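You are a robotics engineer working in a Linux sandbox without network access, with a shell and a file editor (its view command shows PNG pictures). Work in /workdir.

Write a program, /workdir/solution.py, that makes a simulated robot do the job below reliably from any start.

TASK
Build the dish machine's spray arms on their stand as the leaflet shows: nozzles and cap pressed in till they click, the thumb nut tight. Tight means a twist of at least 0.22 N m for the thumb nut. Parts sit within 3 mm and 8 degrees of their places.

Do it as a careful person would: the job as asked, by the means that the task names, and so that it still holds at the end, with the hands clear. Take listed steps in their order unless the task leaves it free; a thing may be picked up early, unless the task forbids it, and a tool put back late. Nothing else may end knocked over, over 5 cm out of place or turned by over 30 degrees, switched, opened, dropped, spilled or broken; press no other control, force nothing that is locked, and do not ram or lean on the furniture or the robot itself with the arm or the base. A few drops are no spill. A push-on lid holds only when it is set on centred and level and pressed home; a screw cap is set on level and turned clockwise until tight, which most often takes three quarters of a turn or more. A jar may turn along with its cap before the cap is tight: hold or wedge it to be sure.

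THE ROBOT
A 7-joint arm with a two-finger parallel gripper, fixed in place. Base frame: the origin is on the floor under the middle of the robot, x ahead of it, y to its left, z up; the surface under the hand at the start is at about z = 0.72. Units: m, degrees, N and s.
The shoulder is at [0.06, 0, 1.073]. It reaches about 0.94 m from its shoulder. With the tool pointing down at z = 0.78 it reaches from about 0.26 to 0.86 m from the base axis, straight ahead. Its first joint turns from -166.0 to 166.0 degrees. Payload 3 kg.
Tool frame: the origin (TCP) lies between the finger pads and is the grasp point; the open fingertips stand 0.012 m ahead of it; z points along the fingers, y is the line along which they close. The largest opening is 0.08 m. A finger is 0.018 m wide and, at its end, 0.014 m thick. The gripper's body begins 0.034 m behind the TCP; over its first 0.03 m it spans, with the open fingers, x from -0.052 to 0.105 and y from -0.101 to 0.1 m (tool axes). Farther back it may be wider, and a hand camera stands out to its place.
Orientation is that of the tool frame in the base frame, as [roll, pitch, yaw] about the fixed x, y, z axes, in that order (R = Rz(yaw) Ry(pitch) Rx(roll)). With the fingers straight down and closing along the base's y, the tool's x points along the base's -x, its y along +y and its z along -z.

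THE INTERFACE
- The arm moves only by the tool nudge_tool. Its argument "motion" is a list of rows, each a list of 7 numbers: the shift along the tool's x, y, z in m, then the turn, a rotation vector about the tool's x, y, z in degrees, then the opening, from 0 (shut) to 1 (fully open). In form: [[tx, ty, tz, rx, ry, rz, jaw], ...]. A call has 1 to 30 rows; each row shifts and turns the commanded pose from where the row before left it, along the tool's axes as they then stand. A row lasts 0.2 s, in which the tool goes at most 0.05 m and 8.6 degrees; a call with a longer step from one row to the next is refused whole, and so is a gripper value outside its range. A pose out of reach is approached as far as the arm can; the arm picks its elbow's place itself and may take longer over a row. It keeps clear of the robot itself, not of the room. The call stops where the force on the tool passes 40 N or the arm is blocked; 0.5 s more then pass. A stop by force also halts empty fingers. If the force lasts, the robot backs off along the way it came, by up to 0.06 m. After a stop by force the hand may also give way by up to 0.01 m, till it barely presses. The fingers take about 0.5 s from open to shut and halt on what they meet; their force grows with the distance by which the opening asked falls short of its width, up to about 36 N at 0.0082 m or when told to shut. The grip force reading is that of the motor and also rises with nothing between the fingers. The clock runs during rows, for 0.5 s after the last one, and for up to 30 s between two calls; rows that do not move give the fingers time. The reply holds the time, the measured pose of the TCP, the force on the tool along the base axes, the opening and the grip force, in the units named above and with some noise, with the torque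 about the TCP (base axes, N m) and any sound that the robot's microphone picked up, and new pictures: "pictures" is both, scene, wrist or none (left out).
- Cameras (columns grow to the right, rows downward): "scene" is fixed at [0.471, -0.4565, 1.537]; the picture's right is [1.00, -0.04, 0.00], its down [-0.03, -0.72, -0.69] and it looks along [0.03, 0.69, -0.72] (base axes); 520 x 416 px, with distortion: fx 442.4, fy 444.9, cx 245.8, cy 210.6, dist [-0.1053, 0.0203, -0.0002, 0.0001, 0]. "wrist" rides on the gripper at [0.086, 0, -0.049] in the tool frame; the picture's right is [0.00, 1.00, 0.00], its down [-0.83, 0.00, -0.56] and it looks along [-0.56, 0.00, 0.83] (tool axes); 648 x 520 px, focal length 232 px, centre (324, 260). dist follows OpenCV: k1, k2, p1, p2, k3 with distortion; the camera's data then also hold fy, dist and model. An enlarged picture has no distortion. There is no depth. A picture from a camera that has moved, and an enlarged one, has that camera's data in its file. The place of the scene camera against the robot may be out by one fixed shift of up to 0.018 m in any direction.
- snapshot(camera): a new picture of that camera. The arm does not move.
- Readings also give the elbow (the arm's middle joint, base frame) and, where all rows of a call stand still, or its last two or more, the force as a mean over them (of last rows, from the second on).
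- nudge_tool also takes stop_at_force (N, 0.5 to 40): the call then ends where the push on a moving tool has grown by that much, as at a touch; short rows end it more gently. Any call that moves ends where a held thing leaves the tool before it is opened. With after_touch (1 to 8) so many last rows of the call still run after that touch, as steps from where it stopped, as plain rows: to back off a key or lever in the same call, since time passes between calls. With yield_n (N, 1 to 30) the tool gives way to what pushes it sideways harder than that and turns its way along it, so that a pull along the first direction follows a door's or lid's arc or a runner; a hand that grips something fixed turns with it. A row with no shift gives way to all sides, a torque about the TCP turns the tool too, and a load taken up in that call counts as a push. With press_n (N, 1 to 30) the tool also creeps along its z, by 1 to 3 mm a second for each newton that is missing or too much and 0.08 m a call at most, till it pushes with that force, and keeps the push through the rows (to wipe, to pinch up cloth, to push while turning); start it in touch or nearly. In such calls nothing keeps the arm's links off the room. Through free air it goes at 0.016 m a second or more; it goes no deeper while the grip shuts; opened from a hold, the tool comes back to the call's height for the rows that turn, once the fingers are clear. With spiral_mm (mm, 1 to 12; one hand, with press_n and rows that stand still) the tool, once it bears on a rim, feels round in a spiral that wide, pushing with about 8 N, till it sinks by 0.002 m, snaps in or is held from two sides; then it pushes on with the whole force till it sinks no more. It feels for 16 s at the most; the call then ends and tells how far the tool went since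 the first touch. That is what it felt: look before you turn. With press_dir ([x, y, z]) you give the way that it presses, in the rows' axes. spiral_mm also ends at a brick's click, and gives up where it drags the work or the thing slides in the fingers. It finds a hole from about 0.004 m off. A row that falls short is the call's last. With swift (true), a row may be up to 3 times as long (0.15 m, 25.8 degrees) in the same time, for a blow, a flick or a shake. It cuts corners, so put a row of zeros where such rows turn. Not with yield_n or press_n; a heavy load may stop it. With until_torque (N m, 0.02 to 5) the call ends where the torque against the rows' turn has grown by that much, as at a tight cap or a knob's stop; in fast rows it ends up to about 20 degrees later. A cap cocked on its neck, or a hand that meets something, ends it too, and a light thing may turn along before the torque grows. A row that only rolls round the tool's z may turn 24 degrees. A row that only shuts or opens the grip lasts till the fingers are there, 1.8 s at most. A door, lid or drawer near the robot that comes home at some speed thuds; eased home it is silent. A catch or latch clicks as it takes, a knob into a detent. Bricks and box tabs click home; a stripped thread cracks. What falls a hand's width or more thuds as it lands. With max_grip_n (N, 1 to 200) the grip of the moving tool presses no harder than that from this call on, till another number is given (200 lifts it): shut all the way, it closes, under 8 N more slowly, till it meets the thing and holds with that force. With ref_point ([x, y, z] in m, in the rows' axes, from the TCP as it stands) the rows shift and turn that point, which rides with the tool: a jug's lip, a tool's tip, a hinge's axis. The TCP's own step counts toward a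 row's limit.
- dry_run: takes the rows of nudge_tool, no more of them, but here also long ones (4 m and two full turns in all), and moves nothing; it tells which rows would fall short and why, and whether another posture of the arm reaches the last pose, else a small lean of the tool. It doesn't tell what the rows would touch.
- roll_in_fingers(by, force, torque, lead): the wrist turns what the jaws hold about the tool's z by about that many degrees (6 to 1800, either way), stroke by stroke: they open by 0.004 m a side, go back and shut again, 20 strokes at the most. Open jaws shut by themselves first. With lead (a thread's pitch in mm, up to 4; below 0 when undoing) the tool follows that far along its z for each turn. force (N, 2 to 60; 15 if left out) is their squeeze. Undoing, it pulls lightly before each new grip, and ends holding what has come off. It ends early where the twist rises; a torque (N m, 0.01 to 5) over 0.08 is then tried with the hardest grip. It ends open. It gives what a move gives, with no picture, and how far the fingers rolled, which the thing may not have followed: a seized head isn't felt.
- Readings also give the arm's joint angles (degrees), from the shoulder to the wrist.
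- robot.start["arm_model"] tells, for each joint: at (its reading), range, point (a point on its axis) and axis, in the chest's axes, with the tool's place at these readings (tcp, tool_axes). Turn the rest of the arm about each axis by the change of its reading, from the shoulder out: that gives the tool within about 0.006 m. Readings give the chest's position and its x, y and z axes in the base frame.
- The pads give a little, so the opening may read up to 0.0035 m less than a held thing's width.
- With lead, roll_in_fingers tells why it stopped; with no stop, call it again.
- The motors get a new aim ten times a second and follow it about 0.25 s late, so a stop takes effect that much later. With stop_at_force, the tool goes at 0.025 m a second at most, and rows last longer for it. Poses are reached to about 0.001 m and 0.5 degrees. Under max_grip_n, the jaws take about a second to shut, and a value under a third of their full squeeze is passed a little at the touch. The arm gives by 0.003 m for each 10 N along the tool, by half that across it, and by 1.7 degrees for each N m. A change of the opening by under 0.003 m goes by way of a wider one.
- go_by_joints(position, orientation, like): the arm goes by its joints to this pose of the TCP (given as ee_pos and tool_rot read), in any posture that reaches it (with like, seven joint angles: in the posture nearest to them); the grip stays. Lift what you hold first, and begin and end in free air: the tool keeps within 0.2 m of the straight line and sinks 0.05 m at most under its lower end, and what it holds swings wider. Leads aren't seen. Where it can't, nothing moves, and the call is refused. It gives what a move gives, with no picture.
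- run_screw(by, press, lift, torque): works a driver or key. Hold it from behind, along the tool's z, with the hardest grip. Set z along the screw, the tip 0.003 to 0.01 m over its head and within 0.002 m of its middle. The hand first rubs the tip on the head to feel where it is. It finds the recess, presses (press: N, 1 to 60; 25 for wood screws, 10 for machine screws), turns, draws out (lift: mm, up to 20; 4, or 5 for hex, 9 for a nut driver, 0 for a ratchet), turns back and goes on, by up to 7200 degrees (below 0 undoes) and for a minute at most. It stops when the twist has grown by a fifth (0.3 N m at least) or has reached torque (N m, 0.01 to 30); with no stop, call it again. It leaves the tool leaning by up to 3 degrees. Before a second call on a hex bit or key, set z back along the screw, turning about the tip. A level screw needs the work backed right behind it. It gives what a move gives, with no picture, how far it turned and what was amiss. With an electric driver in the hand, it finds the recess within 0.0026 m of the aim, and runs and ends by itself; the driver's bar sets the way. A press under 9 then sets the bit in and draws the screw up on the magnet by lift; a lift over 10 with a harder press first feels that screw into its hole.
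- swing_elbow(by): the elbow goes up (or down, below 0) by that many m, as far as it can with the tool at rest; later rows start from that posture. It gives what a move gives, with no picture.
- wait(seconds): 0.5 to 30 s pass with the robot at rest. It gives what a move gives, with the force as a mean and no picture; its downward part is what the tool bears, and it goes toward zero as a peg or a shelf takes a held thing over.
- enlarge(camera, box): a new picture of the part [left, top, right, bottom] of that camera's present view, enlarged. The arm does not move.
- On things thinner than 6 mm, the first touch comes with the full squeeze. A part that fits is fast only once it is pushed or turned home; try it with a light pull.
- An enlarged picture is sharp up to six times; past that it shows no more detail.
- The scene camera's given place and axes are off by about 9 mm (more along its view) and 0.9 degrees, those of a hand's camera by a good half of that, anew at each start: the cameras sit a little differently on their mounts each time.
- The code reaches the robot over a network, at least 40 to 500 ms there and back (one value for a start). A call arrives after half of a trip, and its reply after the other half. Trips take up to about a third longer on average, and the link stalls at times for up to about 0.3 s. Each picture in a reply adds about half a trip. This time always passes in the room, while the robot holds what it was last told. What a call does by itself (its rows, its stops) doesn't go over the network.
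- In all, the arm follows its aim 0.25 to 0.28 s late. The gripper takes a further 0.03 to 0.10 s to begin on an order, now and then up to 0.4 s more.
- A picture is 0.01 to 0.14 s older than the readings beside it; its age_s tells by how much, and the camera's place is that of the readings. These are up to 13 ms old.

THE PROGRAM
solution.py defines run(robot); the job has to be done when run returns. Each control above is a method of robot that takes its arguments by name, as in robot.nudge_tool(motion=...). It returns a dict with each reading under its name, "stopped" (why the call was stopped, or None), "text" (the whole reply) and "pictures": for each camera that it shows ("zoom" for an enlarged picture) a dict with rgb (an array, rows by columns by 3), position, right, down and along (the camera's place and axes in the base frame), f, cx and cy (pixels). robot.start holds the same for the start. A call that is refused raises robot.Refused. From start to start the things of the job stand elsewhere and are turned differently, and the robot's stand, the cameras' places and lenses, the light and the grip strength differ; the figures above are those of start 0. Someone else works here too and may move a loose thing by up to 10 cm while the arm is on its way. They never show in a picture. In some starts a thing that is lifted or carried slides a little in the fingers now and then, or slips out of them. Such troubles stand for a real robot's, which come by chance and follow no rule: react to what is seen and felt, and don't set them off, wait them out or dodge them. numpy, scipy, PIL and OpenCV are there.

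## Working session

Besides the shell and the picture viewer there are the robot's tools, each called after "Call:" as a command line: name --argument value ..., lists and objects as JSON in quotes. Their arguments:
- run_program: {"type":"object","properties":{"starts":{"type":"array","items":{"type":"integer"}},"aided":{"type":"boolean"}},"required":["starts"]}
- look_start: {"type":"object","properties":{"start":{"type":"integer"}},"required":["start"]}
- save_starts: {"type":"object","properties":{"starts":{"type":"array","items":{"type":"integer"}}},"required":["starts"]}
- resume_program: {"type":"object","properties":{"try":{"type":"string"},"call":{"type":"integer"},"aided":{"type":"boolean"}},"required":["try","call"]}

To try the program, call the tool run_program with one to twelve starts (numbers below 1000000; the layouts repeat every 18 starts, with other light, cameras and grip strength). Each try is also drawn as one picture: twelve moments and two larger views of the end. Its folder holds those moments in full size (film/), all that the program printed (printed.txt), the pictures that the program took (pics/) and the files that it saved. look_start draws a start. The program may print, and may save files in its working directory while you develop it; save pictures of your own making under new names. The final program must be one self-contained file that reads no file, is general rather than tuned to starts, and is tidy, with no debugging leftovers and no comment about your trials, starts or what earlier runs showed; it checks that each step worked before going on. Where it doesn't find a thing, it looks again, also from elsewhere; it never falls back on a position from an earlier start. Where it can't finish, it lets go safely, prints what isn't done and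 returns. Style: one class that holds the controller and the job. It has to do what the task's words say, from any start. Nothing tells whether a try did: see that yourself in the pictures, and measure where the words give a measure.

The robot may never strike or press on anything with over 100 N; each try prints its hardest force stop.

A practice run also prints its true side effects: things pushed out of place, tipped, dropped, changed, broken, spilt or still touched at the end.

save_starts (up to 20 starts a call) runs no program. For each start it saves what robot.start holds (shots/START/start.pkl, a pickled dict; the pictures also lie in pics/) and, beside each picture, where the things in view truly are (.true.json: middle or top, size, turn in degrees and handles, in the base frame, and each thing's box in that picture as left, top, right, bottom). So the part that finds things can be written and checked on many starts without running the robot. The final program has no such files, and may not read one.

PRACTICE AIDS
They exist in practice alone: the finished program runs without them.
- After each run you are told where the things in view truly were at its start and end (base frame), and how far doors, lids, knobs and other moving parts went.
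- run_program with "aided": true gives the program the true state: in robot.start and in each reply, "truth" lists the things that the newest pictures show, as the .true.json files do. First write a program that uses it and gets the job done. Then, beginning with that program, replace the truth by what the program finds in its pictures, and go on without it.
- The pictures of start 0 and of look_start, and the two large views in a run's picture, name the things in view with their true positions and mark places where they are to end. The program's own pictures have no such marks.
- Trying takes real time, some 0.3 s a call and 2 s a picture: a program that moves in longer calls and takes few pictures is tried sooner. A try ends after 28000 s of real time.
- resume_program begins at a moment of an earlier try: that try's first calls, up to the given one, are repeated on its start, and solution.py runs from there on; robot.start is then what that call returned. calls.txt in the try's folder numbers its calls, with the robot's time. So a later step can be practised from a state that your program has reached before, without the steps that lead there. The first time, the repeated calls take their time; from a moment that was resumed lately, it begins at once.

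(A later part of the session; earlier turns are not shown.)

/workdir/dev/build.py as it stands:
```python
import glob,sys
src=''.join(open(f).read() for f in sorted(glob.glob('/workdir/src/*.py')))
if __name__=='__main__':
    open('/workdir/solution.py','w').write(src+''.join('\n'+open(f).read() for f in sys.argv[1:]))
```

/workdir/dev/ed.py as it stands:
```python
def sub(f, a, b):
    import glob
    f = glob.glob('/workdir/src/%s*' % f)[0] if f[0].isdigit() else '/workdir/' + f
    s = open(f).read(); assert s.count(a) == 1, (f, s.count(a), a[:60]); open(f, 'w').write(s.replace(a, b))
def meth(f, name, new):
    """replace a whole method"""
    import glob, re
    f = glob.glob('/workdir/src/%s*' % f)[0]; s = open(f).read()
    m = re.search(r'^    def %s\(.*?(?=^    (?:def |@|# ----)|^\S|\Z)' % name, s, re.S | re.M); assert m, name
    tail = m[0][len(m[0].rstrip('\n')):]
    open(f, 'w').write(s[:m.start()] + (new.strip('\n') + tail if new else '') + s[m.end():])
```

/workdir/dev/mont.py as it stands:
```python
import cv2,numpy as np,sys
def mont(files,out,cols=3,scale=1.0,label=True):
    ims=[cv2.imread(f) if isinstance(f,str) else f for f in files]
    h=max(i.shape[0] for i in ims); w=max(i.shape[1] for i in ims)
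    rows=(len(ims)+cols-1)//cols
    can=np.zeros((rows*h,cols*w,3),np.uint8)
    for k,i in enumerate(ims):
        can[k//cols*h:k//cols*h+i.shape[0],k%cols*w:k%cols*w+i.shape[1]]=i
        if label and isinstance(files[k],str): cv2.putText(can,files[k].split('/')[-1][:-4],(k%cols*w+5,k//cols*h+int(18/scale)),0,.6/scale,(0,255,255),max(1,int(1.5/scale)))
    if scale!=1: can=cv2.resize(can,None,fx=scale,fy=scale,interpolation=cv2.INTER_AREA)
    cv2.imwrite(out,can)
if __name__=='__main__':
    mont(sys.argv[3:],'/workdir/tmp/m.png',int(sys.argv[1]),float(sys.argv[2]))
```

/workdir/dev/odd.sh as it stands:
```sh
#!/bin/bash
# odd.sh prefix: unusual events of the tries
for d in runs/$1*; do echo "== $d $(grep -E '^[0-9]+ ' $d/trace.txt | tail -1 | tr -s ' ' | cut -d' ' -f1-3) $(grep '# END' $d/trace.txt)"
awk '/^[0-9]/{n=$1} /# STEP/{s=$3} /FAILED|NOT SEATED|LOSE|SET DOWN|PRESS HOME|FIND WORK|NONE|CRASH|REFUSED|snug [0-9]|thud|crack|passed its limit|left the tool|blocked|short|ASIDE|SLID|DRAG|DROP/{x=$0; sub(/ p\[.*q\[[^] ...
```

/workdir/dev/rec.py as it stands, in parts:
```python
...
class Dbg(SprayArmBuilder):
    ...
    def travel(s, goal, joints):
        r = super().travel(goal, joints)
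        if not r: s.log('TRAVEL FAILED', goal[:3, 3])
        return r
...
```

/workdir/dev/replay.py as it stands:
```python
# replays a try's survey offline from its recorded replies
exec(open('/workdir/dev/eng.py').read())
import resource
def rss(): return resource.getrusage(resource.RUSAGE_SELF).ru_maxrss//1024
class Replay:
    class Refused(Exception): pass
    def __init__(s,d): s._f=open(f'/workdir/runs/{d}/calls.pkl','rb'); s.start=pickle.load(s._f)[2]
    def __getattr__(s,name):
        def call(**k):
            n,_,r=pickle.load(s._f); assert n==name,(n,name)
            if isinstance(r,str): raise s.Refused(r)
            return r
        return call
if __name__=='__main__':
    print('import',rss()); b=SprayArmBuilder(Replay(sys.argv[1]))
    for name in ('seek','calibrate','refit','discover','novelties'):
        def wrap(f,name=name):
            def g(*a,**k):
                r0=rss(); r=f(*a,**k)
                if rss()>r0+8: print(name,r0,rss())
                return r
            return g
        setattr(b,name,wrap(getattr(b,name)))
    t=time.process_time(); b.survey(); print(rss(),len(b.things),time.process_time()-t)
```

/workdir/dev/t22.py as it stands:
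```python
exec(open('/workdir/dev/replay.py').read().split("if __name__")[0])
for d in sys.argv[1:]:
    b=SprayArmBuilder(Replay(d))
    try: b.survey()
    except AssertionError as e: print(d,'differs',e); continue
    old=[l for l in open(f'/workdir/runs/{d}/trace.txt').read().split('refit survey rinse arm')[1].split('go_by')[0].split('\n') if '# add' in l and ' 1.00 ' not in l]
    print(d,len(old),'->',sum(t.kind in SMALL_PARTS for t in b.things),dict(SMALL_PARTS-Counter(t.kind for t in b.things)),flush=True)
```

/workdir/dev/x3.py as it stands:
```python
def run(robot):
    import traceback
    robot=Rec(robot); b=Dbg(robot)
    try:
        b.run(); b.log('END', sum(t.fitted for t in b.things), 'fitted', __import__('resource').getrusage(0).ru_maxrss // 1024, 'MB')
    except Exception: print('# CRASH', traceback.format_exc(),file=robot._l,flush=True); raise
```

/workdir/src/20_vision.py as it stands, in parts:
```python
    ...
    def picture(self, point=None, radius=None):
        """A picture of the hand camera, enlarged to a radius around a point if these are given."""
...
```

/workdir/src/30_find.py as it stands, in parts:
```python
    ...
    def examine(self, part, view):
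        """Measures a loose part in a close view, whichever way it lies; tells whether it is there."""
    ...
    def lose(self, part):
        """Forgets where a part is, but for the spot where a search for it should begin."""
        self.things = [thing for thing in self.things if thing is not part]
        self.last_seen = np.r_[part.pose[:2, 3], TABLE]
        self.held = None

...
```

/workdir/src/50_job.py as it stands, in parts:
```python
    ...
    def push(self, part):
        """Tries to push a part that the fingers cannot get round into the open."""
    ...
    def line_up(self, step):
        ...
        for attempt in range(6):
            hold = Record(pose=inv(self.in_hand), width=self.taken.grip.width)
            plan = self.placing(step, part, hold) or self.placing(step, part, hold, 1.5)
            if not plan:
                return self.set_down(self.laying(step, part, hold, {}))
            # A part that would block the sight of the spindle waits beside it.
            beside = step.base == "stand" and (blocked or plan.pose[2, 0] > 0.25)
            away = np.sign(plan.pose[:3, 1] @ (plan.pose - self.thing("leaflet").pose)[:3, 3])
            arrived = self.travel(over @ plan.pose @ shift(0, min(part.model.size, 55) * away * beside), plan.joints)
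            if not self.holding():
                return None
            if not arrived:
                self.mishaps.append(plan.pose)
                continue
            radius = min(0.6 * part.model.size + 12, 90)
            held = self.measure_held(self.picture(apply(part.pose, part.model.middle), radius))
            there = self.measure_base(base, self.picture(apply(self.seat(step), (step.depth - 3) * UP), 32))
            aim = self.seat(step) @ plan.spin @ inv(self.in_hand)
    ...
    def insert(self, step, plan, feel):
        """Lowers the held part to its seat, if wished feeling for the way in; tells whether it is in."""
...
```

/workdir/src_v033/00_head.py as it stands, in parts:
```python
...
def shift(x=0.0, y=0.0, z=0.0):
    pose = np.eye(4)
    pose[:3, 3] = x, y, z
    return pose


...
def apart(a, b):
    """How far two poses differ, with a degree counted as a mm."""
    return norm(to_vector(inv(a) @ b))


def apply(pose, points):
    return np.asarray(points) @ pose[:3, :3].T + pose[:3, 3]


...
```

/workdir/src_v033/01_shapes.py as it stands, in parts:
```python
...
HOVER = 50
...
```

Call:
resume_program --try "035_start107" --call 630

```text
start 107: the program ran to its end; ended at 1143 s after 30 calls; force stops 0; side effects: none; picture: runs/041_start107/film.png
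truly, at the start (base frame, m): spindle stand middle [0.601, 0.067, 0.785], turned -84.0 degrees; thrust ring middle [0.368, 0.474, 0.725], turned -77.0 degrees; square hub middle [0.56, 0.394, 0.763], turned -148.0 degrees; long wash arm middle [0.408, 0.06, 0.73], turned -90.0 degrees; square spacer middle [0.535, 0.587, 0.732], turned 62.0 degrees; short rinse arm middle [0.566, 0.47, 0.736], turned -5.0 degrees; bronze collar middle [0.361, 0.324, 0.725], turned 109.0 degrees; thumb nut middle [0.442, 0.323, 0.736], turned 112.0 degrees; spindle cap middle [0.674, 0.404, 0.736], turned 81.0 degrees; wash nozzle middle [0.358, 0.157, 0.732], turned -14.0 degrees; wash nozzle middle [0.47, -0.379, 0.732], turned -150.0 degrees; wash nozzle middle [0.469, -0.064, 0.732], turned 160.0 degrees; wash nozzle middle [0.746, -0.058, 0.732], turned -134.0 degrees; wash nozzle middle [0.357, -0.087, 0.732], turned 48.0 degrees; wash nozzle middle [0.547, -0.396, 0.732], turned 98.0 degrees; corner nozzle middle [0.711, -0.386, 0.732], turned -143.0 degrees
truly, at the end (base frame, m): spindle stand middle [0.601, 0.067, 0.785], turned -85.0 degrees; thrust ring middle [0.601, 0.066, 0.74], turned 174.0 degrees; square hub middle [0.601, 0.066, 0.779], turned -174.0 degrees; long wash arm middle [0.601, 0.066, 0.765], turned -85.0 degrees; square spacer middle [0.601, 0.067, 0.787], turned 6.0 degrees; short rinse arm middle [0.567, 0.47, 0.736], turned -5.0 degrees; bronze collar middle [0.361, 0.324, 0.725], turned 109.0 degrees; thumb nut middle [0.442, 0.323, 0.736], turned 112.0 degrees; spindle cap middle [0.677, 0.405, 0.736], turned 83.0 degrees; wash nozzle middle [0.606, 0.014, 0.778], turned -11.0 degrees; wash nozzle middle [0.613, -0.063, 0.778], turned -70.0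 degrees; wash nozzle middle [0.592, 0.157, 0.778], turned -146.0 degrees; wash nozzle middle [0.596, 0.118, 0.778], turned -41.0 degrees; wash nozzle middle [0.589, 0.196, 0.778], turned 110.0 degrees; wash nozzle middle [0.609, -0.024, 0.778], turned 104.0 degrees; corner nozzle middle [0.585, 0.234, 0.778], turned -27.0 degrees
done
```

```bash
cd /workdir && head -12 runs/036_start138/trace.txt | cut -c1-220; head -10 runs/038_start112/trace.txt | cut -c1-220;  for d in 040_start109 041_start107; do echo == $d; grep -E "#" runs/$d/trace.txt | grep -vE "refit search|add robot" | cut -c1-150; done; ls runs/038_start112/*.jpg
```

```text
   # add robot 1.00 [ 12.4  45.  925.1] tilt 0
54 1/1 128.1 wait resumed p[ 497.1 -116.6 949.6] r[-179.7 0. 178.6] F[-0.1 0.6 0.1] Mz-0.02 w0.0 q[-14 -5 -1 145 -1 40 -13]
   # LOSE hub [559.5 152.1 728. ]
   # STEP 1 hub call 54
55 3/1 129.2 go_by travel<look p[ 497.1 -116.6 949.6] r[-179.7 0. 178.7] F[-0.4 -0.4 0. ] Mz0.02 w0.0 q[-14 -5 -1 145 -1 40 -13] LIKE[-13 -14 0 147 0 47 32] STOPPED:the held thing left the tool; the commanded pose is now
   # TRAVEL FAILED [475.7 -95.2 990.5]
56 6/1 131.7 go_by travel<look p[482.1 -90.3 990.9] r[-180. -0.1 119.9] F[0.1 0.6 0.5] Mz0.00 w0.0 q[-13 -14 1 146 0 47 48]
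57 8/1 133.1 nudge travel<look p[482.2 -90.1 990.4] r[-180. 0. 119.9] F[-0.5 0.1 0.3] Mz-0.01 w0.0 q[-13 -13 1 146 0 47 48]
58 11/1 None snaps look<search
59 13/1 None enlar search
60 14/1 None enlar search
61 17/1 137.6 go_by travel<look p[ 470.6 -131.9 990.5] r[ 179.9 0.2 -150.2] F[ 0.4 0.2 -0.1] Mz-0.01 w0.0 q[-15 -14 -3 147 -1 47 -47]
   # add robot 1.00 [ 12.6  45.2 925.1] tilt 0
84 1/1 174.9 wait resumed p[315. 711.9 819.5] r[179.8 0. -51. ] F[ 0.1 0. -0.2] Mz0.01 w0.1 q[ 69 56 2 69 -2 55 -58]
   # LOSE hub [314.8 711.5 728. ]
   # STEP 1 hub call 84
85 1/1 175.8 go_by travel<look p[314.9 711.8 819.4] r[179.8 -0.1 -51. ] F[ 0. -0.1 0.2] Mz-0.04 w0.1 q[ 69 56 2 69 -2 55 -58] LIKE[72 38 0 75 0 67 42] STOPPED:the held thing left the tool; the commanded pose is now the m
   # TRAVEL FAILED [288.8 696.8 990.5]
86 3/1 179.4 go_by travel<look p[286. 703.9 990.3] r[ 179.9 0.2 -164.9] F[ 0.1 -0.9 -0.4] Mz0.01 w0.1 q[73 39 -1 73 1 68 57]
87 4/1 180.6 nudge travel<look p[286. 703.9 990.1] r[ 179.9 0.2 -164.8] F[ 0.2 -0.3 0.5] Mz0.00 w0.1 q[73 39 -1 73 1 68 57]
88 5/1 None snaps look<search
89 6/1 None enlar search
== 040_start109
   # LOSE rinse arm [ 91.7 537.9 729.1]
   # STEP 12 rinse arm call 424
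   # add rinse arm 0.74 [329.3 471.3 790.1] tilt 32
   # plan rinse arm 0.2s cost 4.8 grip 2.5 risk 0.4 open 14 tilt 22 lift 0 [325.6 467.2 801.3]
   # refit examine rinse arm 0.72 at [329.2 470.6 790.1] d [-0.2 -0.3 -0.1] [-0.2  0.2  0.1] tilt 32
   # plan rinse arm 0.1s cost 3.7 grip 2.5 risk 0.4 open 14 tilt 22 lift 0 [325.4 466.7 800.9]
   # held rinse arm 0.64 d [-1.2  0.5  0.2] [-0.1 -0.3  0.1]
   # refit measure_base stand 0.79 at [451.7 358.8 787.5] d [-0.8 -0.   0.1] [-0. -0. -0.] tilt 0
   # aim [452.5 358.9 819.7] lift 0.0
   # insert rinse arm OK False [ 0.  -0.1 -0.2] [ 0.3  0.4 -2. ]
   # refit seated rinse arm 0.70 at [451.7 358.9 805.5] d [ 0.   0.1 -1.4] [ 0.3 -0.4 -0.1] tilt 0
== 041_start107
   # LOSE spacer [534.3 587.  720. ]
   # STEP 11 spacer call 621
   # add spacer 0.66 [608.3 456.8 754.9] tilt 2
   # plan spacer 0.3s cost 4.9 grip 0.0 risk 4.4 open 14 tilt 2 lift 22.0 [608.3 456.4 765.8]
   # refit examine spacer 0.77 at [608.6 456.4 755.7] d [-0. -0.  0.] [-0. -0.  0.] tilt 1
   # plan spacer 0.5s cost 4.6 grip 0.0 risk 4.4 open 14 tilt 1 lift 22.0 [608.4 456.2 766.7]
   # held spacer 0.72 d [-0.4  0.2  0. ] [-0.1  1.1 -0.1]
   # refit measure_base stand 0.64 at [600.5  66.5 787.4] d [-0.1  0.   0. ] [-0.  0. -0.] tilt 0
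   # aim [599.9  66.2 797.9] lift 21.9
   # insert spacer OK False [-0.2 -0.2 21.5] [-0.1  0.4  0.7]
   # refit seated spacer 0.88 at [600.5  66.7 787.4] d [-0.   0.1  0.5] [ 0.  -1.5  0.2] tilt 2
runs/038_start112/o095_search_spacer.jpg
runs/038_start112/o098_examine_hub.jpg
runs/038_start112/o113_examine_hub.jpg
runs/038_start112/o121_held_hub.jpg
runs/038_start112/o122_measure_base_stand.jpg
runs/038_start112/o124_held_hub.jpg
runs/038_start112/o125_measure_base_stand.jpg
runs/038_start112/o127_held_hub.jpg
runs/038_start112/o128_measure_base_stand.jpg
runs/038_start112/o137_held_hub.jpg
runs/038_start112/o138_measure_base_stand.jpg
runs/038_start112/o146_seated_hub.jpg
```

```bash
cd /workdir && cat > /tmp/e.py <<'E'
exec(open('dev/ed.py').read())
meth('50','approach','''
    def approach(self, step, parts, aside):
        """Takes the hand over one of the parts and measures it; returns the plan for taking it."""
        plan = self.plan(step, parts, aside)
        part = plan.part if plan else parts[0]
        for looks in range(4):
            if not plan:
                self.push(part)
                return self.lose(part)
            hover = shift(*HOVER * plan.back) @ plan.pose
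            if looks and apart(hover, self.aim) < 12:
                break
            self.opening = max(self.opening, plan.opening)
            if not self.travel(hover, plan.joints):
                return self.mishaps.append(plan.pose)
            if looks < 3:
                view = self.picture(apply(part.pose, part.model.middle), min(0.7 * part.model.size + 10, 110))
                if not self.examine(part, view):
                    return self.lose(part)
                plan = self.plan(step, [part], aside)
        return plan
''')
E
python3 /tmp/e.py; python3 - <<'E'
import sys; sys.path.insert(0,'dev')
from mont import mont
import cv2
mont([cv2.imread('runs/038_start112/'+f) for f in ('o121_held_hub.jpg','o122_measure_base_stand.jpg','o125_measure_base_stand.jpg','o128_measure_base_stand.jpg')],'tmp/a.png',4,0.5)
E
sed -n '/^119 /,/^140 /p' runs/038_start112/trace.txt | cut -c1-170 | grep -v "#"
```

```text
119 66/16 239.5 go_by travel<line_up p[406.2 430. 918.3] r[-179.7 -64.7 -45.6] F[ 1. -0.4 -0.3] Mz-0.03 w23.8 q[ 73 30 -5 110 -54 84 -38]
120 67/16 240.7 nudge travel<line_up p[406. 430.1 917.9] r[-179.8 -64.6 -45.5] F[-0.8 -0.4 -0.8] Mz-0.04 w23.8 q[ 73 30 -5 110 -54 84 -38]
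121 68/16 None enlar line_up<put
122 69/16 None enlar line_up<put
123 70/16 242.4 nudge travel<line_up p[406. 430.1 917.9] r[-179.8 -64.6 -45.5] F[ 1.1 0. -1. ] Mz-0.01 w23.8 q[ 73 30 -5 110 -54 84 -38]
124 71/16 None enlar line_up<put
125 72/16 None enlar line_up<put
126 73/16 244.1 nudge travel<line_up p[405. 430.4 917.4] r[-179.8 -64.6 -45.5] F[-0.7 -0.3 -0.5] Mz-0.03 w23.8 q[ 73 30 -5 110 -54 84 -38]
127 74/16 None enlar line_up<put
128 75/16 None enlar line_up<put
129 80/16 247.9 go_by travel<look p[ 407.1 452.8 1028.4] r[-179.8 0.1 -164.8] F[ 0.1 0.4 -0.8] Mz0.00 w23.8 q[ 57 6 -5 117 0 57 37]
130 81/16 249.1 nudge travel<look p[ 407.1 452.8 1028. ] r[-179.8 0. -164.8] F[ 0.8 -0.2 -0.4] Mz0.00 w23.8 q[ 57 6 -5 117 0 57 37]
131 82/16 None snaps look<find_work
132 85/17 252.0 go_by travel<look p[ 449.8 420.4 1027.9] r[179.8 0. -90.1] F[ 1.1 -0.6 -0.3] Mz-0.01 w23.8 q[ 49 7 -2 116 0 57 -43]
133 86/17 253.2 nudge travel<look p[ 449.8 420.4 1028. ] r[179.8 0. -90.2] F[ 0. 0.7 -0.1] Mz0.01 w23.8 q[ 49 7 -2 116 0 57 -43]
134 88/17 None snaps look<find_work
135 90/17 255.7 go_by travel<line_up p[405.6 430. 917.8] r[-179.7 -64.5 -45.8] F[ 0.5 -0.9 0.7] Mz-0.01 w23.8 q[ 71 30 -3 110 -55 84 -37]
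136 91/17 256.9 nudge travel<line_up p[405.6 429.9 917.7] r[-179.7 -64.4 -45.8] F[-0.3 0. -0.6] Mz-0.04 w23.8 q[ 71 30 -3 110 -55 84 -37]
137 92/17 None enlar line_up<put
138 93/17 None enlar line_up<put
139 95/17 259.4 nudge insert<put p[444.4 468.4 890.4] r[-179.8 -64.4 -45.7] F[ 0.2 -0.3 -0.3] Mz0.00 w23.8 q[ 70 40 -4 97 -55 84 -40]
140 97/17 261.4 nudge lower<insert p[444.6 469.4 864.3] r[-179.8 -64.4 -45.7] F[ 0.4 -0.2 0. ] Mz0.01 w23.8 q[ 69 43 -4 96 -55 83 -39]
```

View /workdir/tmp/a.png

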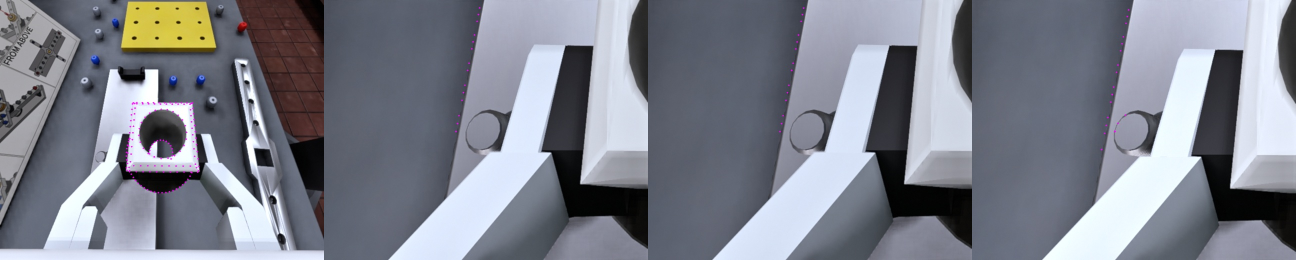

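```bash
cd /workdir && cat > /tmp/e.py <<'E'
exec(open('dev/ed.py').read())
sub('50',"""            arrived = self.travel(over @ plan.pose @ shift(0, min(part.model.size, 55) * away * beside), plan.joints)
""","""            offset = (min(part.model.size, 55) + 10 * attempt) * away * beside
            arrived = self.travel(over @ plan.pose @ shift(0, offset), plan.joints)
""")
E
python3 /tmp/e.py; export OMP_NUM_THREADS=1 OPENBLAS_NUM_THREADS=1; time (ls runs | grep -E '^0(2[6-9]|3[0-3])' | xargs -P2 -n4 python3 dev/t22.py > tmp/o1.txt 2>&1); awk '{printf "%s ", $0; if (NR%3==0) print ""}' tmp/o1.txt
```

```text
Still running in the background as job /tmp/bash_jobs.1000/8f760ca66f32 (pid 22491).
```

```bash
cat /tmp/bash_jobs.1000/8f760ca66f32/stdout /tmp/bash_jobs.1000/8f760ca66f32/stderr
```

```text
026_start55 differs ('wait', 'snapshot') 027_start62 18 -> 18 {} 027_start66 18 -> 18 {} 
027_start64 18 -> 18 {} 027_start67 18 -> 18 {} 027_start65 18 -> 18 {} 
027_start69 17 -> 18 {} 027_start71 18 -> 18 {} 027_start70 18 -> 18 {} 
028_start73 18 -> 18 {} 028_start76 18 -> 18 {} 028_start74 18 -> 18 {} 
028_start77 18 -> 18 {} 028_start75 18 -> 18 {} 028_start78 18 -> 18 {} 
028_start80 18 -> 18 {} 028_start79 18 -> 18 {} 029_start81 18 -> 18 {} 
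029_start84 18 -> 18 {} 029_start82 18 -> 18 {} 029_start85 18 -> 18 {} 
029_start83 18 -> 18 {} 029_start86 18 -> 18 {} 029_start88 18 -> 18 {} 
029_start87 18 -> 18 {} 030_start89 18 -> 18 {} 030_start92 18 -> 18 {} 
030_start90 18 -> 18 {} 030_start93 18 -> 18 {} 030_start91 18 -> 18 {} 
030_start94 18 -> 18 {} 030_start96 18 -> 18 {} 030_start95 18 -> 18 {} 
031_start100 18 -> 18 {} 031_start104 18 -> 18 {} 031_start101 18 -> 18 {} 
031_start89 18 -> 18 {} 031_start102 18 -> 18 {} 031_start97 18 -> 18 {} 
031_start99 18 -> 18 {} 032_start103 18 -> 18 {} 031_start98 17 -> 17 {'hub': 1} 
032_start105 18 -> 18 {} 032_start108 18 -> 18 {} 032_start106 18 -> 18 {} 
032_start110 18 -> 18 {} 032_start122 18 -> 18 {} 032_start117 18 -> 18 {} 
033_start107 18 -> 17 {'collar': 1} 032_start120 18 -> 18 {} 033_start109 18 -> 18 {} 
033_start112 17 -> 17 {'collar': 1} 033_start113 18 -> 18 {} 033_start111 18 -> 18 {} 
033_start121 18 -> 18 {} 033_start138 18 -> 18 {} 033_start126 18 -> 18 {} 

real	18m3.794s
user	35m24.326s
sys	0m6.383s
```

```bash
cd /workdir && python3 dev/build.py dev/rec.py dev/x3.py && rm -rf runs/026* runs/027* runs/028* && awk 'length>120{print FILENAME": "FNR": "length}' src/*; df -h . | tail -1
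```

```text
src/30_find.py: 380: 121
/dev/vda        252G  9.8G   72G  13% /
```

Call:
run_program --starts '[114,115,116,118,119,123,124,125]'

```text
start 114: the program ran to its end; ended at 780 s after 508 calls; force stops 0; side effects: none; picture: runs/042_start114/film.png
truly, at the start (base frame, m): spindle stand middle [0.398, -0.285, 0.785], turned -122.0 degrees; thrust ring middle [0.606, 0.126, 0.725], turned 149.0 degrees; square hub middle [0.353, -0.045, 0.755], turned 163.0 degrees; long wash arm middle [0.282, -0.217, 0.73], turned -135.0 degrees; square spacer middle [0.588, -0.022, 0.74], turned 166.0 degrees; short rinse arm middle [0.758, -0.181, 0.733], turned 49.0 degrees; bronze collar middle [0.666, -0.07, 0.733], turned -147.0 degrees; thumb nut middle [0.831, -0.009, 0.728], turned -174.0 degrees; spindle cap middle [0.67, -0.18, 0.736], turned -151.0 degrees; wash nozzle middle [0.18, -0.525, 0.739], turned 161.0 degrees; wash nozzle middle [-0.016, -0.43, 0.732], turned -73.0 degrees; wash nozzle middle [0.212, -0.667, 0.732], turned 41.0 degrees; wash nozzle middle [0.191, -0.235, 0.732], turned -44.0 degrees; wash nozzle middle [0.108, -0.313, 0.732], turned -42.0 degrees; wash nozzle middle [0.287, -0.471, 0.732], turned 51.0 degrees; corner nozzle middle [0.388, -0.481, 0.732], turned -146.0 degrees
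truly, at the end (base frame, m): spindle stand middle [0.397, -0.286, 0.785], turned -122.0 degrees; thrust ring middle [0.397, -0.286, 0.74], turned 161.0 degrees; square hub middle [0.396, -0.286, 0.779], turned 146.0 degrees; long wash arm middle [0.397, -0.286, 0.765], turned -122.0 degrees; square spacer middle [0.397, -0.286, 0.787], turned 146.0 degrees; short rinse arm middle [0.396, -0.286, 0.806], turned -36.0 degrees; bronze collar middle [0.397, -0.286, 0.819], turned -146.0 degrees; thumb nut middle [0.397, -0.286, 0.832], turned 162.0 degrees; spindle cap middle [0.397, -0.286, 0.85], turned -145.0 degrees; wash nozzle middle [0.327, -0.395, 0.778], turned 167.0 degrees; wash nozzle middle [0.445, -0.209, 0.778], turned -84.0 degrees; wash nozzle middle [0.369, -0.33, 0.778], turned -73.0 degrees; wash nozzle middle [0.466, -0.176, 0.778], turned -61.0 degrees; wash nozzle middle [0.424, -0.242, 0.778], turned 60.0 degrees; wash nozzle middle [0.348, -0.362, 0.778], turned 76.0 degrees; corner nozzle middle [0.306, -0.428, 0.778], turned -140.0 degrees
The spray arms are built.

start 115: the program ran to its end; ended at 763 s after 526 calls; force stops 0; side effects: none; picture: runs/042_start115/film.png
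truly, at the start (base frame, m): spindle stand middle [0.402, 0.345, 0.785], turned -45.0 degrees; thrust ring middle [-0.028, 0.479, 0.725], turned 52.0 degrees; square hub middle [0.473, 0.502, 0.755], turned -21.0 degrees; long wash arm middle [0.279, 0.233, 0.73], turned -46.0 degrees; square spacer middle [0.121, 0.434, 0.74], turned 1.0 degrees; short rinse arm middle [0.07, 0.637, 0.735], turned 38.0 degrees; bronze collar middle [0.269, 0.527, 0.733], turned 63.0 degrees; thumb nut middle [0.308, 0.577, 0.736], turned 145.0 degrees; spindle cap middle [0.095, 0.326, 0.729], turned 67.0 degrees; wash nozzle middle [0.172, 0.246, 0.732], turned 20.0 degrees; wash nozzle middle [0.423, 0.164, 0.732], turned -110.0 degrees; wash nozzle middle [0.784, 0.105, 0.732], turned -171.0 degrees; wash nozzle middle [0.73, 0.172, 0.732], turned -146.0 degrees; wash nozzle middle [0.676, 0.017, 0.732], turned -116.0 degrees; wash nozzle middle [0.52, 0.175, 0.732], turned 121.0 degrees; corner nozzle middle [0.503, 0.438, 0.732], turned 21.0 degrees
truly, at the end (base frame, m): spindle stand middle [0.401, 0.345, 0.785], turned -45.0 degrees; long wash arm middle [0.401, 0.345, 0.765], turned -45.0 degrees; square spacer middle [0.401, 0.345, 0.787], turned -47.0 degrees; short rinse arm middle [0.401, 0.345, 0.806], turned 41.0 degrees; bronze collar middle [0.402, 0.345, 0.819], turned 56.0 degrees; thumb nut middle [0.401, 0.345, 0.832], turned 37.0 degrees; spindle cap middle [0.401, 0.345, 0.85], turned -7.0 degrees; wash nozzle middle [0.309, 0.437, 0.778], turned 62.0 degrees; wash nozzle middle [0.364, 0.382, 0.778], turned -4.0 degrees; wash nozzle middle [0.337, 0.409, 0.778], turned -73.0 degrees; wash nozzle middle [0.438, 0.308, 0.778], turned 93.0 degrees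; wash nozzle middle [0.466, 0.281, 0.778], turned -118.0 degrees; wash nozzle middle [0.493, 0.253, 0.778], turned 140.0 degrees; corner nozzle middle [0.521, 0.226, 0.778], turned -26.0 degrees; corner nozzle middle [0.281, 0.464, 0.778], turned -150.0 degrees; rinse nozzle middle [0.477, 0.411, 0.818], turned 3.0 degrees
The spray arms are built.

start 116: the program ran to its end; ended at 1154 s after 600 calls; force stops 0; side effects: none; picture: runs/042_start116/film.png
truly, at the start (base frame, m): spindle stand middle [0.458, 0.005, 0.785], turned -90.0 degrees; thrust ring middle [0.25, 0.298, 0.725], turned -173.0 degrees; square hub middle [0.275, 0.399, 0.758], turned -71.0 degrees; long wash arm middle [0.301, 0.026, 0.73], turned -90.0 degrees; square spacer middle [0.527, 0.347, 0.74], turned 46.0 degrees; short rinse arm middle [0.445, 0.424, 0.736], turned -1.0 degrees; bronze collar middle [0.593, 0.339, 0.732], turned -64.0 degrees; thumb nut middle [0.412, 0.266, 0.736], turned -88.0 degrees; spindle cap middle [0.622, 0.197, 0.729], turned -27.0 degrees; wash nozzle middle [0.558, -0.304, 0.732], turned 87.0 degrees; wash nozzle middle [0.547, -0.419, 0.732], turned 143.0 degrees; wash nozzle middle [0.359, -0.175, 0.732], turned 116.0 degrees; wash nozzle middle [0.469, -0.46, 0.732], turned -147.0 degrees; wash nozzle middle [0.256, -0.199, 0.732], turned -136.0 degrees; wash nozzle middle [0.567, -0.249, 0.732], turned -52.0 degrees; corner nozzle middle [0.299, -0.227, 0.732], turned 104.0 degrees
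truly, at the end (base frame, m): spindle stand middle [0.458, 0.005, 0.785], turned -90.0 degrees; long wash arm middle [0.458, 0.005, 0.765], turned -90.0 degrees; square spacer middle [0.458, 0.005, 0.787], turned -2.0 degrees; short rinse arm middle [0.458, 0.005, 0.806], turned -4.0 degrees; bronze collar middle [0.458, 0.005, 0.819], turned 175.0 degrees; thumb nut middle [0.458, 0.005, 0.832], turned 167.0 degrees; spindle cap middle [0.458, 0.005, 0.85], turned -93.0 degrees; wash nozzle middle [0.459, 0.135, 0.778], turned 169.0 degrees; wash nozzle middle [0.458, -0.086, 0.778], turned -137.0 degrees; wash nozzle middle [0.458, -0.047, 0.778], turned 74.0 degrees; wash nozzle middle [0.459, 0.096, 0.778], turned -91.0 degrees; wash nozzle middle [0.457, -0.125, 0.778], turned -142.0 degrees; wash nozzle middle [0.458, 0.057, 0.778], turned -45.0 degrees; corner nozzle middle [0.457, -0.164, 0.778], turned 153.0 degrees; corner nozzle middle [0.459, 0.174, 0.778], turned 13.0 degrees; rinse nozzle middle [0.513, 0.001, 0.817], turned -9.0 degrees
The spray arms are built.

start 118: the program ran to its end; ended at 798 s after 494 calls; force stops 0; side effects: none; picture: runs/042_start118/film.png
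truly, at the start (base frame, m): spindle stand middle [0.469, -0.067, 0.785], turned -84.0 degrees; thrust ring middle [0.497, 0.19, 0.733], turned 3.0 degrees; square hub middle [0.428, 0.206, 0.763], turned 81.0 degrees; long wash arm middle [0.308, -0.04, 0.73], turned -90.0 degrees; square spacer middle [0.547, 0.281, 0.74], turned -32.0 degrees; short rinse arm middle [0.475, 0.445, 0.728], turned -168.0 degrees; bronze collar middle [0.571, 0.184, 0.73], turned -43.0 degrees; thumb nut middle [0.292, 0.36, 0.736], turned 171.0 degrees; spindle cap middle [0.34, 0.362, 0.736], turned 56.0 degrees; wash nozzle middle [0.58, -0.356, 0.732], turned -70.0 degrees; wash nozzle middle [0.47, -0.452, 0.732], turned -120.0 degrees; wash nozzle middle [0.284, -0.309, 0.732], turned 147.0 degrees; wash nozzle middle [0.359, -0.216, 0.732], turned -115.0 degrees; wash nozzle middle [0.291, -0.411, 0.732], turned -176.0 degrees; wash nozzle middle [0.35, -0.533, 0.732], turned -103.0 degrees; corner nozzle middle [0.408, -0.472, 0.732], turned -155.0 degrees
truly, at the end (base frame, m): spindle stand middle [0.469, -0.067, 0.785], turned -84.0 degrees; long wash arm middle [0.469, -0.067, 0.765], turned -84.0 degrees; square spacer middle [0.469, -0.067, 0.787], turned -86.0 degrees; short rinse arm middle [0.469, -0.067, 0.806], turned -178.0 degrees; bronze collar middle [0.468, -0.067, 0.819], turned -12.0 degrees; thumb nut middle [0.469, -0.067, 0.832], turned -41.0 degrees; spindle cap middle [0.469, -0.067, 0.85], turned 65.0 degrees; wash nozzle middle [0.474, -0.119, 0.778], turned -79.0 degrees; wash nozzle middle [0.478, -0.158, 0.778], turned -131.0 degrees; wash nozzle middle [0.46, 0.023, 0.778], turned -169.0 degrees; wash nozzle middle [0.464, -0.016,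 0.778], turned 85.0 degrees; wash nozzle middle [0.482, -0.197, 0.778], turned -109.0 degrees; wash nozzle middle [0.456, 0.062, 0.778], turned 21.0 degrees; corner nozzle middle [0.453, 0.101, 0.778], turned -82.0 degrees; corner nozzle middle [0.486, -0.236, 0.778], turned 87.0 degrees; rinse nozzle middle [0.369, -0.071, 0.817], turned -49.0 degrees
The spray arms are built.

start 119: the program ran to its end; ended at 1057 s after 620 calls; force stops 0; side effects: none; picture: runs/042_start119/film.png
truly, at the start (base frame, m): spindle stand middle [0.533, 0.334, 0.785], turned -44.0 degrees; thrust ring middle [0.366, 0.554, 0.733], turned -52.0 degrees; square hub middle [0.447, 0.613, 0.759], turned -115.0 degrees; long wash arm middle [0.437, 0.24, 0.73], turned -45.0 degrees; square spacer middle [0.361, 0.701, 0.736], turned -51.0 degrees; short rinse arm middle [0.145, 0.576, 0.735], turned -141.0 degrees; bronze collar middle [0.276, 0.486, 0.733], turned 49.0 degrees; thumb nut middle [0.517, 0.527, 0.728], turned -55.0 degrees; spindle cap middle [0.293, 0.588, 0.736], turned 170.0 degrees; wash nozzle middle [0.542, 0.045, 0.732], turned 144.0 degrees; wash nozzle middle [0.516, 0.085, 0.732], turned -148.0 degrees; wash nozzle middle [0.92, 0.079, 0.732], turned 34.0 degrees; wash nozzle middle [0.674, 0.339, 0.732], turned -94.0 degrees; wash nozzle middle [0.855, 0.03, 0.732], turned 1.0 degrees; wash nozzle middle [0.408, 0.19, 0.732], turned 172.0 degrees; corner nozzle middle [0.66, 0.182, 0.732], turned 124.0 degrees
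truly, at the end (base frame, m): spindle stand middle [0.533, 0.334, 0.785], turned -44.0 degrees; long wash arm middle [0.532, 0.334, 0.765], turned -44.0 degrees; square spacer middle [0.533, 0.334, 0.787], turned -136.0 degrees; short rinse arm middle [0.532, 0.334, 0.806], turned -138.0 degrees; bronze collar middle [0.533, 0.334, 0.819], turned -21.0 degrees; thumb nut middle [0.533, 0.334, 0.832], turned -115.0 degrees; spindle cap middle [0.533, 0.334, 0.85], turned 119.0 degrees; wash nozzle middle [0.625, 0.243, 0.778], turned 170.0 degrees; wash nozzle middle [0.569, 0.298, 0.778], turned 86.0 degrees; wash nozzle middle [0.439, 0.425, 0.778], turned -24.0 degrees; wash nozzle middle [0.495, 0.37, 0.778], turned -37.0 degrees; wash nozzle middle [0.597, 0.27, 0.778], turned 1.0 degrees; wash nozzle middle [0.467, 0.398, 0.778], turned -171.0 degrees; corner nozzle middle [0.412, 0.452, 0.778], turned -162.0 degrees; corner nozzle middle [0.653, 0.216, 0.778], turned -17.0 degrees; rinse nozzle middle [0.606, 0.401, 0.817], turned -63.0 degrees
The spray arms are built.

start 123: the program ran to its end; ended at 812 s after 569 calls; force stops 0; side effects: none; picture: runs/042_start123/film.png
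truly, at the start (base frame, m): spindle stand middle [0.363, 0.348, 0.785], turned -45.0 degrees; thrust ring middle [0.025, 0.417, 0.729], turned 132.0 degrees; square hub middle [0.124, 0.5, 0.763], turned 74.0 degrees; long wash arm middle [0.246, 0.26, 0.73], turned -45.0 degrees; square spacer middle [0.071, 0.55, 0.74], turned 150.0 degrees; short rinse arm middle [-0.008, 0.605, 0.736], turned 41.0 degrees; bronze collar middle [0.007, 0.518, 0.733], turned -52.0 degrees; thumb nut middle [0.219, 0.637, 0.736], turned 128.0 degrees; spindle cap middle [-0.001, 0.763, 0.729], turned 135.0 degrees; wash nozzle middle [0.637, 0.023, 0.732], turned 174.0 degrees; wash nozzle middle [0.417, 0.196, 0.729], turned 27.0 degrees; wash nozzle middle [0.549, 0.327, 0.732], turned 148.0 degrees; wash nozzle middle [0.398, 0.191, 0.732], turned 161.0 degrees; wash nozzle middle [0.488, -0.017, 0.732], turned -49.0 degrees; wash nozzle middle [0.306, 0.131, 0.732], turned -53.0 degrees; corner nozzle middle [0.344, 0.07, 0.732], turned -43.0 degrees
truly, at the end (base frame, m): spindle stand middle [0.363, 0.348, 0.785], turned -45.0 degrees; long wash arm middle [0.362, 0.348, 0.765], turned -45.0 degrees; square spacer middle [0.362, 0.348, 0.787], turned 134.0 degrees; short rinse arm middle [0.362, 0.348, 0.806], turned 42.0 degrees; bronze collar middle [0.363, 0.348, 0.819], turned -56.0 degrees; thumb nut middle [0.363, 0.348, 0.832], turned 11.0 degrees; spindle cap middle [0.363, 0.348, 0.85], turned 91.0 degrees; wash nozzle middle [0.427, 0.284, 0.778], turned -116.0 degrees; wash nozzle middle [0.27, 0.439, 0.778], turned -150.0 degrees; wash nozzle middle [0.399, 0.311, 0.778], turned 34.0 degrees; wash nozzle middle [0.325, 0.384, 0.778], turned -116.0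 degrees; wash nozzle middle [0.298, 0.412, 0.778], turned 35.0 degrees; wash nozzle middle [0.455, 0.256, 0.778], turned -75.0 degrees; corner nozzle middle [0.242, 0.466, 0.778], turned -60.0 degrees; corner nozzle middle [0.483, 0.229, 0.778], turned -39.0 degrees; rinse nozzle middle [0.437, 0.414, 0.817], turned -30.0 degrees
The spray arms are built.

start 124: the program ran to its end; ended at 833 s after 544 calls; force stops 0; side effects: none; picture: runs/042_start124/film.png
truly, at the start (base frame, m): spindle stand middle [0.403, 0.447, 0.785], turned -43.0 degrees; thrust ring middle [0.105, 0.6, 0.733], turned -103.0 degrees; square hub middle [0.063, 0.47, 0.759], turned -91.0 degrees; long wash arm middle [0.283, 0.312, 0.73], turned -45.0 degrees; square spacer middle [0.231, 0.666, 0.74], turned 8.0 degrees; short rinse arm middle [0.081, 0.68, 0.736], turned 45.0 degrees; bronze collar middle [-0.016, 0.528, 0.725], turned -14.0 degrees; thumb nut middle [0.438, 0.556, 0.728], turned -150.0 degrees; spindle cap middle [0.181, 0.833, 0.729], turned -158.0 degrees; wash nozzle middle [0.327, 0.194, 0.732], turned 145.0 degrees; wash nozzle middle [0.513, 0.01, 0.732], turned -58.0 degrees; wash nozzle middle [0.382, 0.142, 0.732], turned -142.0 degrees; wash nozzle middle [0.6, 0.349, 0.732], turned 144.0 degrees; wash nozzle middle [0.67, 0.032, 0.732], turned 86.0 degrees; wash nozzle middle [0.448, 0.236, 0.732], turned -84.0 degrees; corner nozzle middle [0.694, 0.248, 0.732], turned 21.0 degrees
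truly, at the end (base frame, m): spindle stand middle [0.403, 0.447, 0.785], turned -43.0 degrees; thrust ring middle [0.403, 0.447, 0.74], turned -178.0 degrees; long wash arm middle [0.403, 0.447, 0.765], turned -43.0 degrees; square spacer middle [0.403, 0.447, 0.787], turned -45.0 degrees; short rinse arm middle [0.403, 0.447, 0.806], turned 43.0 degrees; bronze collar middle [0.403, 0.447, 0.819], turned -24.0 degrees; thumb nut middle [0.403, 0.447, 0.832], turned 148.0 degrees; spindle cap middle [0.403, 0.447, 0.85], turned 161.0 degrees; wash nozzle middle [0.337, 0.509, 0.778], turned 120.0 degrees; wash nozzle middle [0.309, 0.536, 0.778], turned 45.0 degrees; wash nozzle middle [0.469, 0.384, 0.778], turned -159.0 degrees; wash nozzle middle [0.365, 0.483, 0.778], turned -81.0 degrees; wash nozzle middle [0.498, 0.358, 0.778], turned 78.0 degrees; wash nozzle middle [0.441, 0.411, 0.778], turned 152.0 degrees; corner nozzle middle [0.526, 0.331, 0.778], turned 13.0 degrees; corner nozzle middle [0.28, 0.563, 0.778], turned 135.0 degrees
The spray arms are built.

start 125: the program ran to its end; ended at 805 s after 509 calls; force stops 0; side effects: none; picture: runs/042_start125/film.png
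truly, at the start (base frame, m): spindle stand middle [0.601, 0.066, 0.785], turned -84.0 degrees; thrust ring middle [0.368, 0.473, 0.725], turned -77.0 degrees; square hub middle [0.56, 0.394, 0.763], turned -148.0 degrees; long wash arm middle [0.408, 0.06, 0.73], turned -90.0 degrees; square spacer middle [0.535, 0.586, 0.732], turned 62.0 degrees; short rinse arm middle [0.567, 0.47, 0.736], turned -5.0 degrees; bronze collar middle [0.361, 0.324, 0.725], turned 109.0 degrees; thumb nut middle [0.442, 0.323, 0.736], turned 112.0 degrees; spindle cap middle [0.675, 0.404, 0.736], turned 81.0 degrees; wash nozzle middle [0.358, 0.157, 0.732], turned -14.0 degrees; wash nozzle middle [0.47, -0.379, 0.732], turned -150.0 degrees; wash nozzle middle [0.469, -0.064, 0.732], turned 160.0 degrees; wash nozzle middle [0.746, -0.058, 0.732], turned -134.0 degrees; wash nozzle middle [0.357, -0.087, 0.732], turned 48.0 degrees; wash nozzle middle [0.547, -0.397, 0.732], turned 98.0 degrees; corner nozzle middle [0.711, -0.387, 0.732], turned -143.0 degrees
truly, at the end (base frame, m): spindle stand middle [0.601, 0.067, 0.785], turned -84.0 degrees; thrust ring middle [0.601, 0.067, 0.74], turned 170.0 degrees; square hub middle [0.6, 0.067, 0.779], turned -176.0 degrees; long wash arm middle [0.6, 0.067, 0.765], turned -84.0 degrees; square spacer middle [0.601, 0.067, 0.787], turned 4.0 degrees; short rinse arm middle [0.6, 0.067, 0.806], turned 2.0 degrees; bronze collar middle [0.601, 0.067, 0.819], turned 97.0 degrees; thumb nut middle [0.601, 0.067, 0.832], turned -12.0 degrees; spindle cap middle [0.601, 0.067, 0.85], turned 3.0 degrees; wash nozzle middle [0.609, -0.024, 0.778], turned -6.0 degrees; wash nozzle middle [0.588, 0.196, 0.778], turned -96.0 degrees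; wash nozzle middle [0.595, 0.118, 0.778], turned -97.0 degrees; wash nozzle middle [0.605, 0.015, 0.778], turned 146.0 degrees; wash nozzle middle [0.613, -0.063, 0.778], turned 23.0 degrees; wash nozzle middle [0.592, 0.157, 0.778], turned -161.0 degrees; corner nozzle middle [0.584, 0.235, 0.778], turned -35.0 degrees
The spray arms are built.
```

```bash
cd /workdir && bash dev/odd.sh 042 16
```

```text
== runs/042_start114 508 1239/117 779.9    # END 20 fitted 280 MB
s14 c399  # snug 0.473
== runs/042_start115 526 1223/123 762.6    # END 20 fitted 282 MB
s14 c401  # snug 0.443
s18 c471  # LOSE rinse nozzle [688. 239.4 720. ]
s18 c498  # PRESS HOME
== runs/042_start116 600 1742/370 1153.9    # END 20 fitted 285 MB
s0 c96  # LOSE thrust ring [251.1 295.5 720. ]
s14 c397 397 1210/350 827.4 go_by travel<line_up STOPPED:the held thing left the tool; the commanded pose is now the measured o
s14 c397  # TRAVEL FAILED [458.2 5.7 901.3]
s14 c397  # LOSE thumb nut [458.2 4.5 884.8]
s14 c493  # snug 0.417
s18 c576  # PRESS HOME
== runs/042_start118 494 1251/117 797.5    # END 20 fitted 281 MB
s14 c392  # snug 0.447
== runs/042_start119 620 1482/158 1056.9    # END 20 fitted 299 MB
s5 c136  # LOSE wash nozzle [541.2 45.4 720. ]
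s12 c289  # LOSE rinse arm [145.2 575.6 739.6]
s14 c515  # snug 0.463
== runs/042_start123 569 1424/131 811.9    # END 20 fitted 281 MB
s8 c205  # SET DOWN True
s8 c229  # PRESS HOME
s14 c423  # snug 0.333
s14 c437  # snug 0.230
s14 c451  # snug 0.247
s14 c469  # snug 0.393
== runs/042_start124 544 1312/145 832.5    # END 20 fitted 286 MB
s1 c112  # plan ASIDE thumb nut 0.5s cost 1.5 grip 0.0 risk 0.0 open 14 tilt 0 lift -1 [438.2 555.7 736. ]
s1 c116  # plan ASIDE thumb nut 0.4s cost 0.2 grip 0.0 risk 0.0 open 14 tilt 0 lift -1 [438. 555.9 736. ]
s1 c120  # SET DOWN True
s14 c442  # snug 0.493
== runs/042_start125 509 1308/138 804.7    # END 20 fitted 285 MB
s0 c39  # LOSE thrust ring [367.8 473.6 720. ]
s14 c406  # snug 0.463
```

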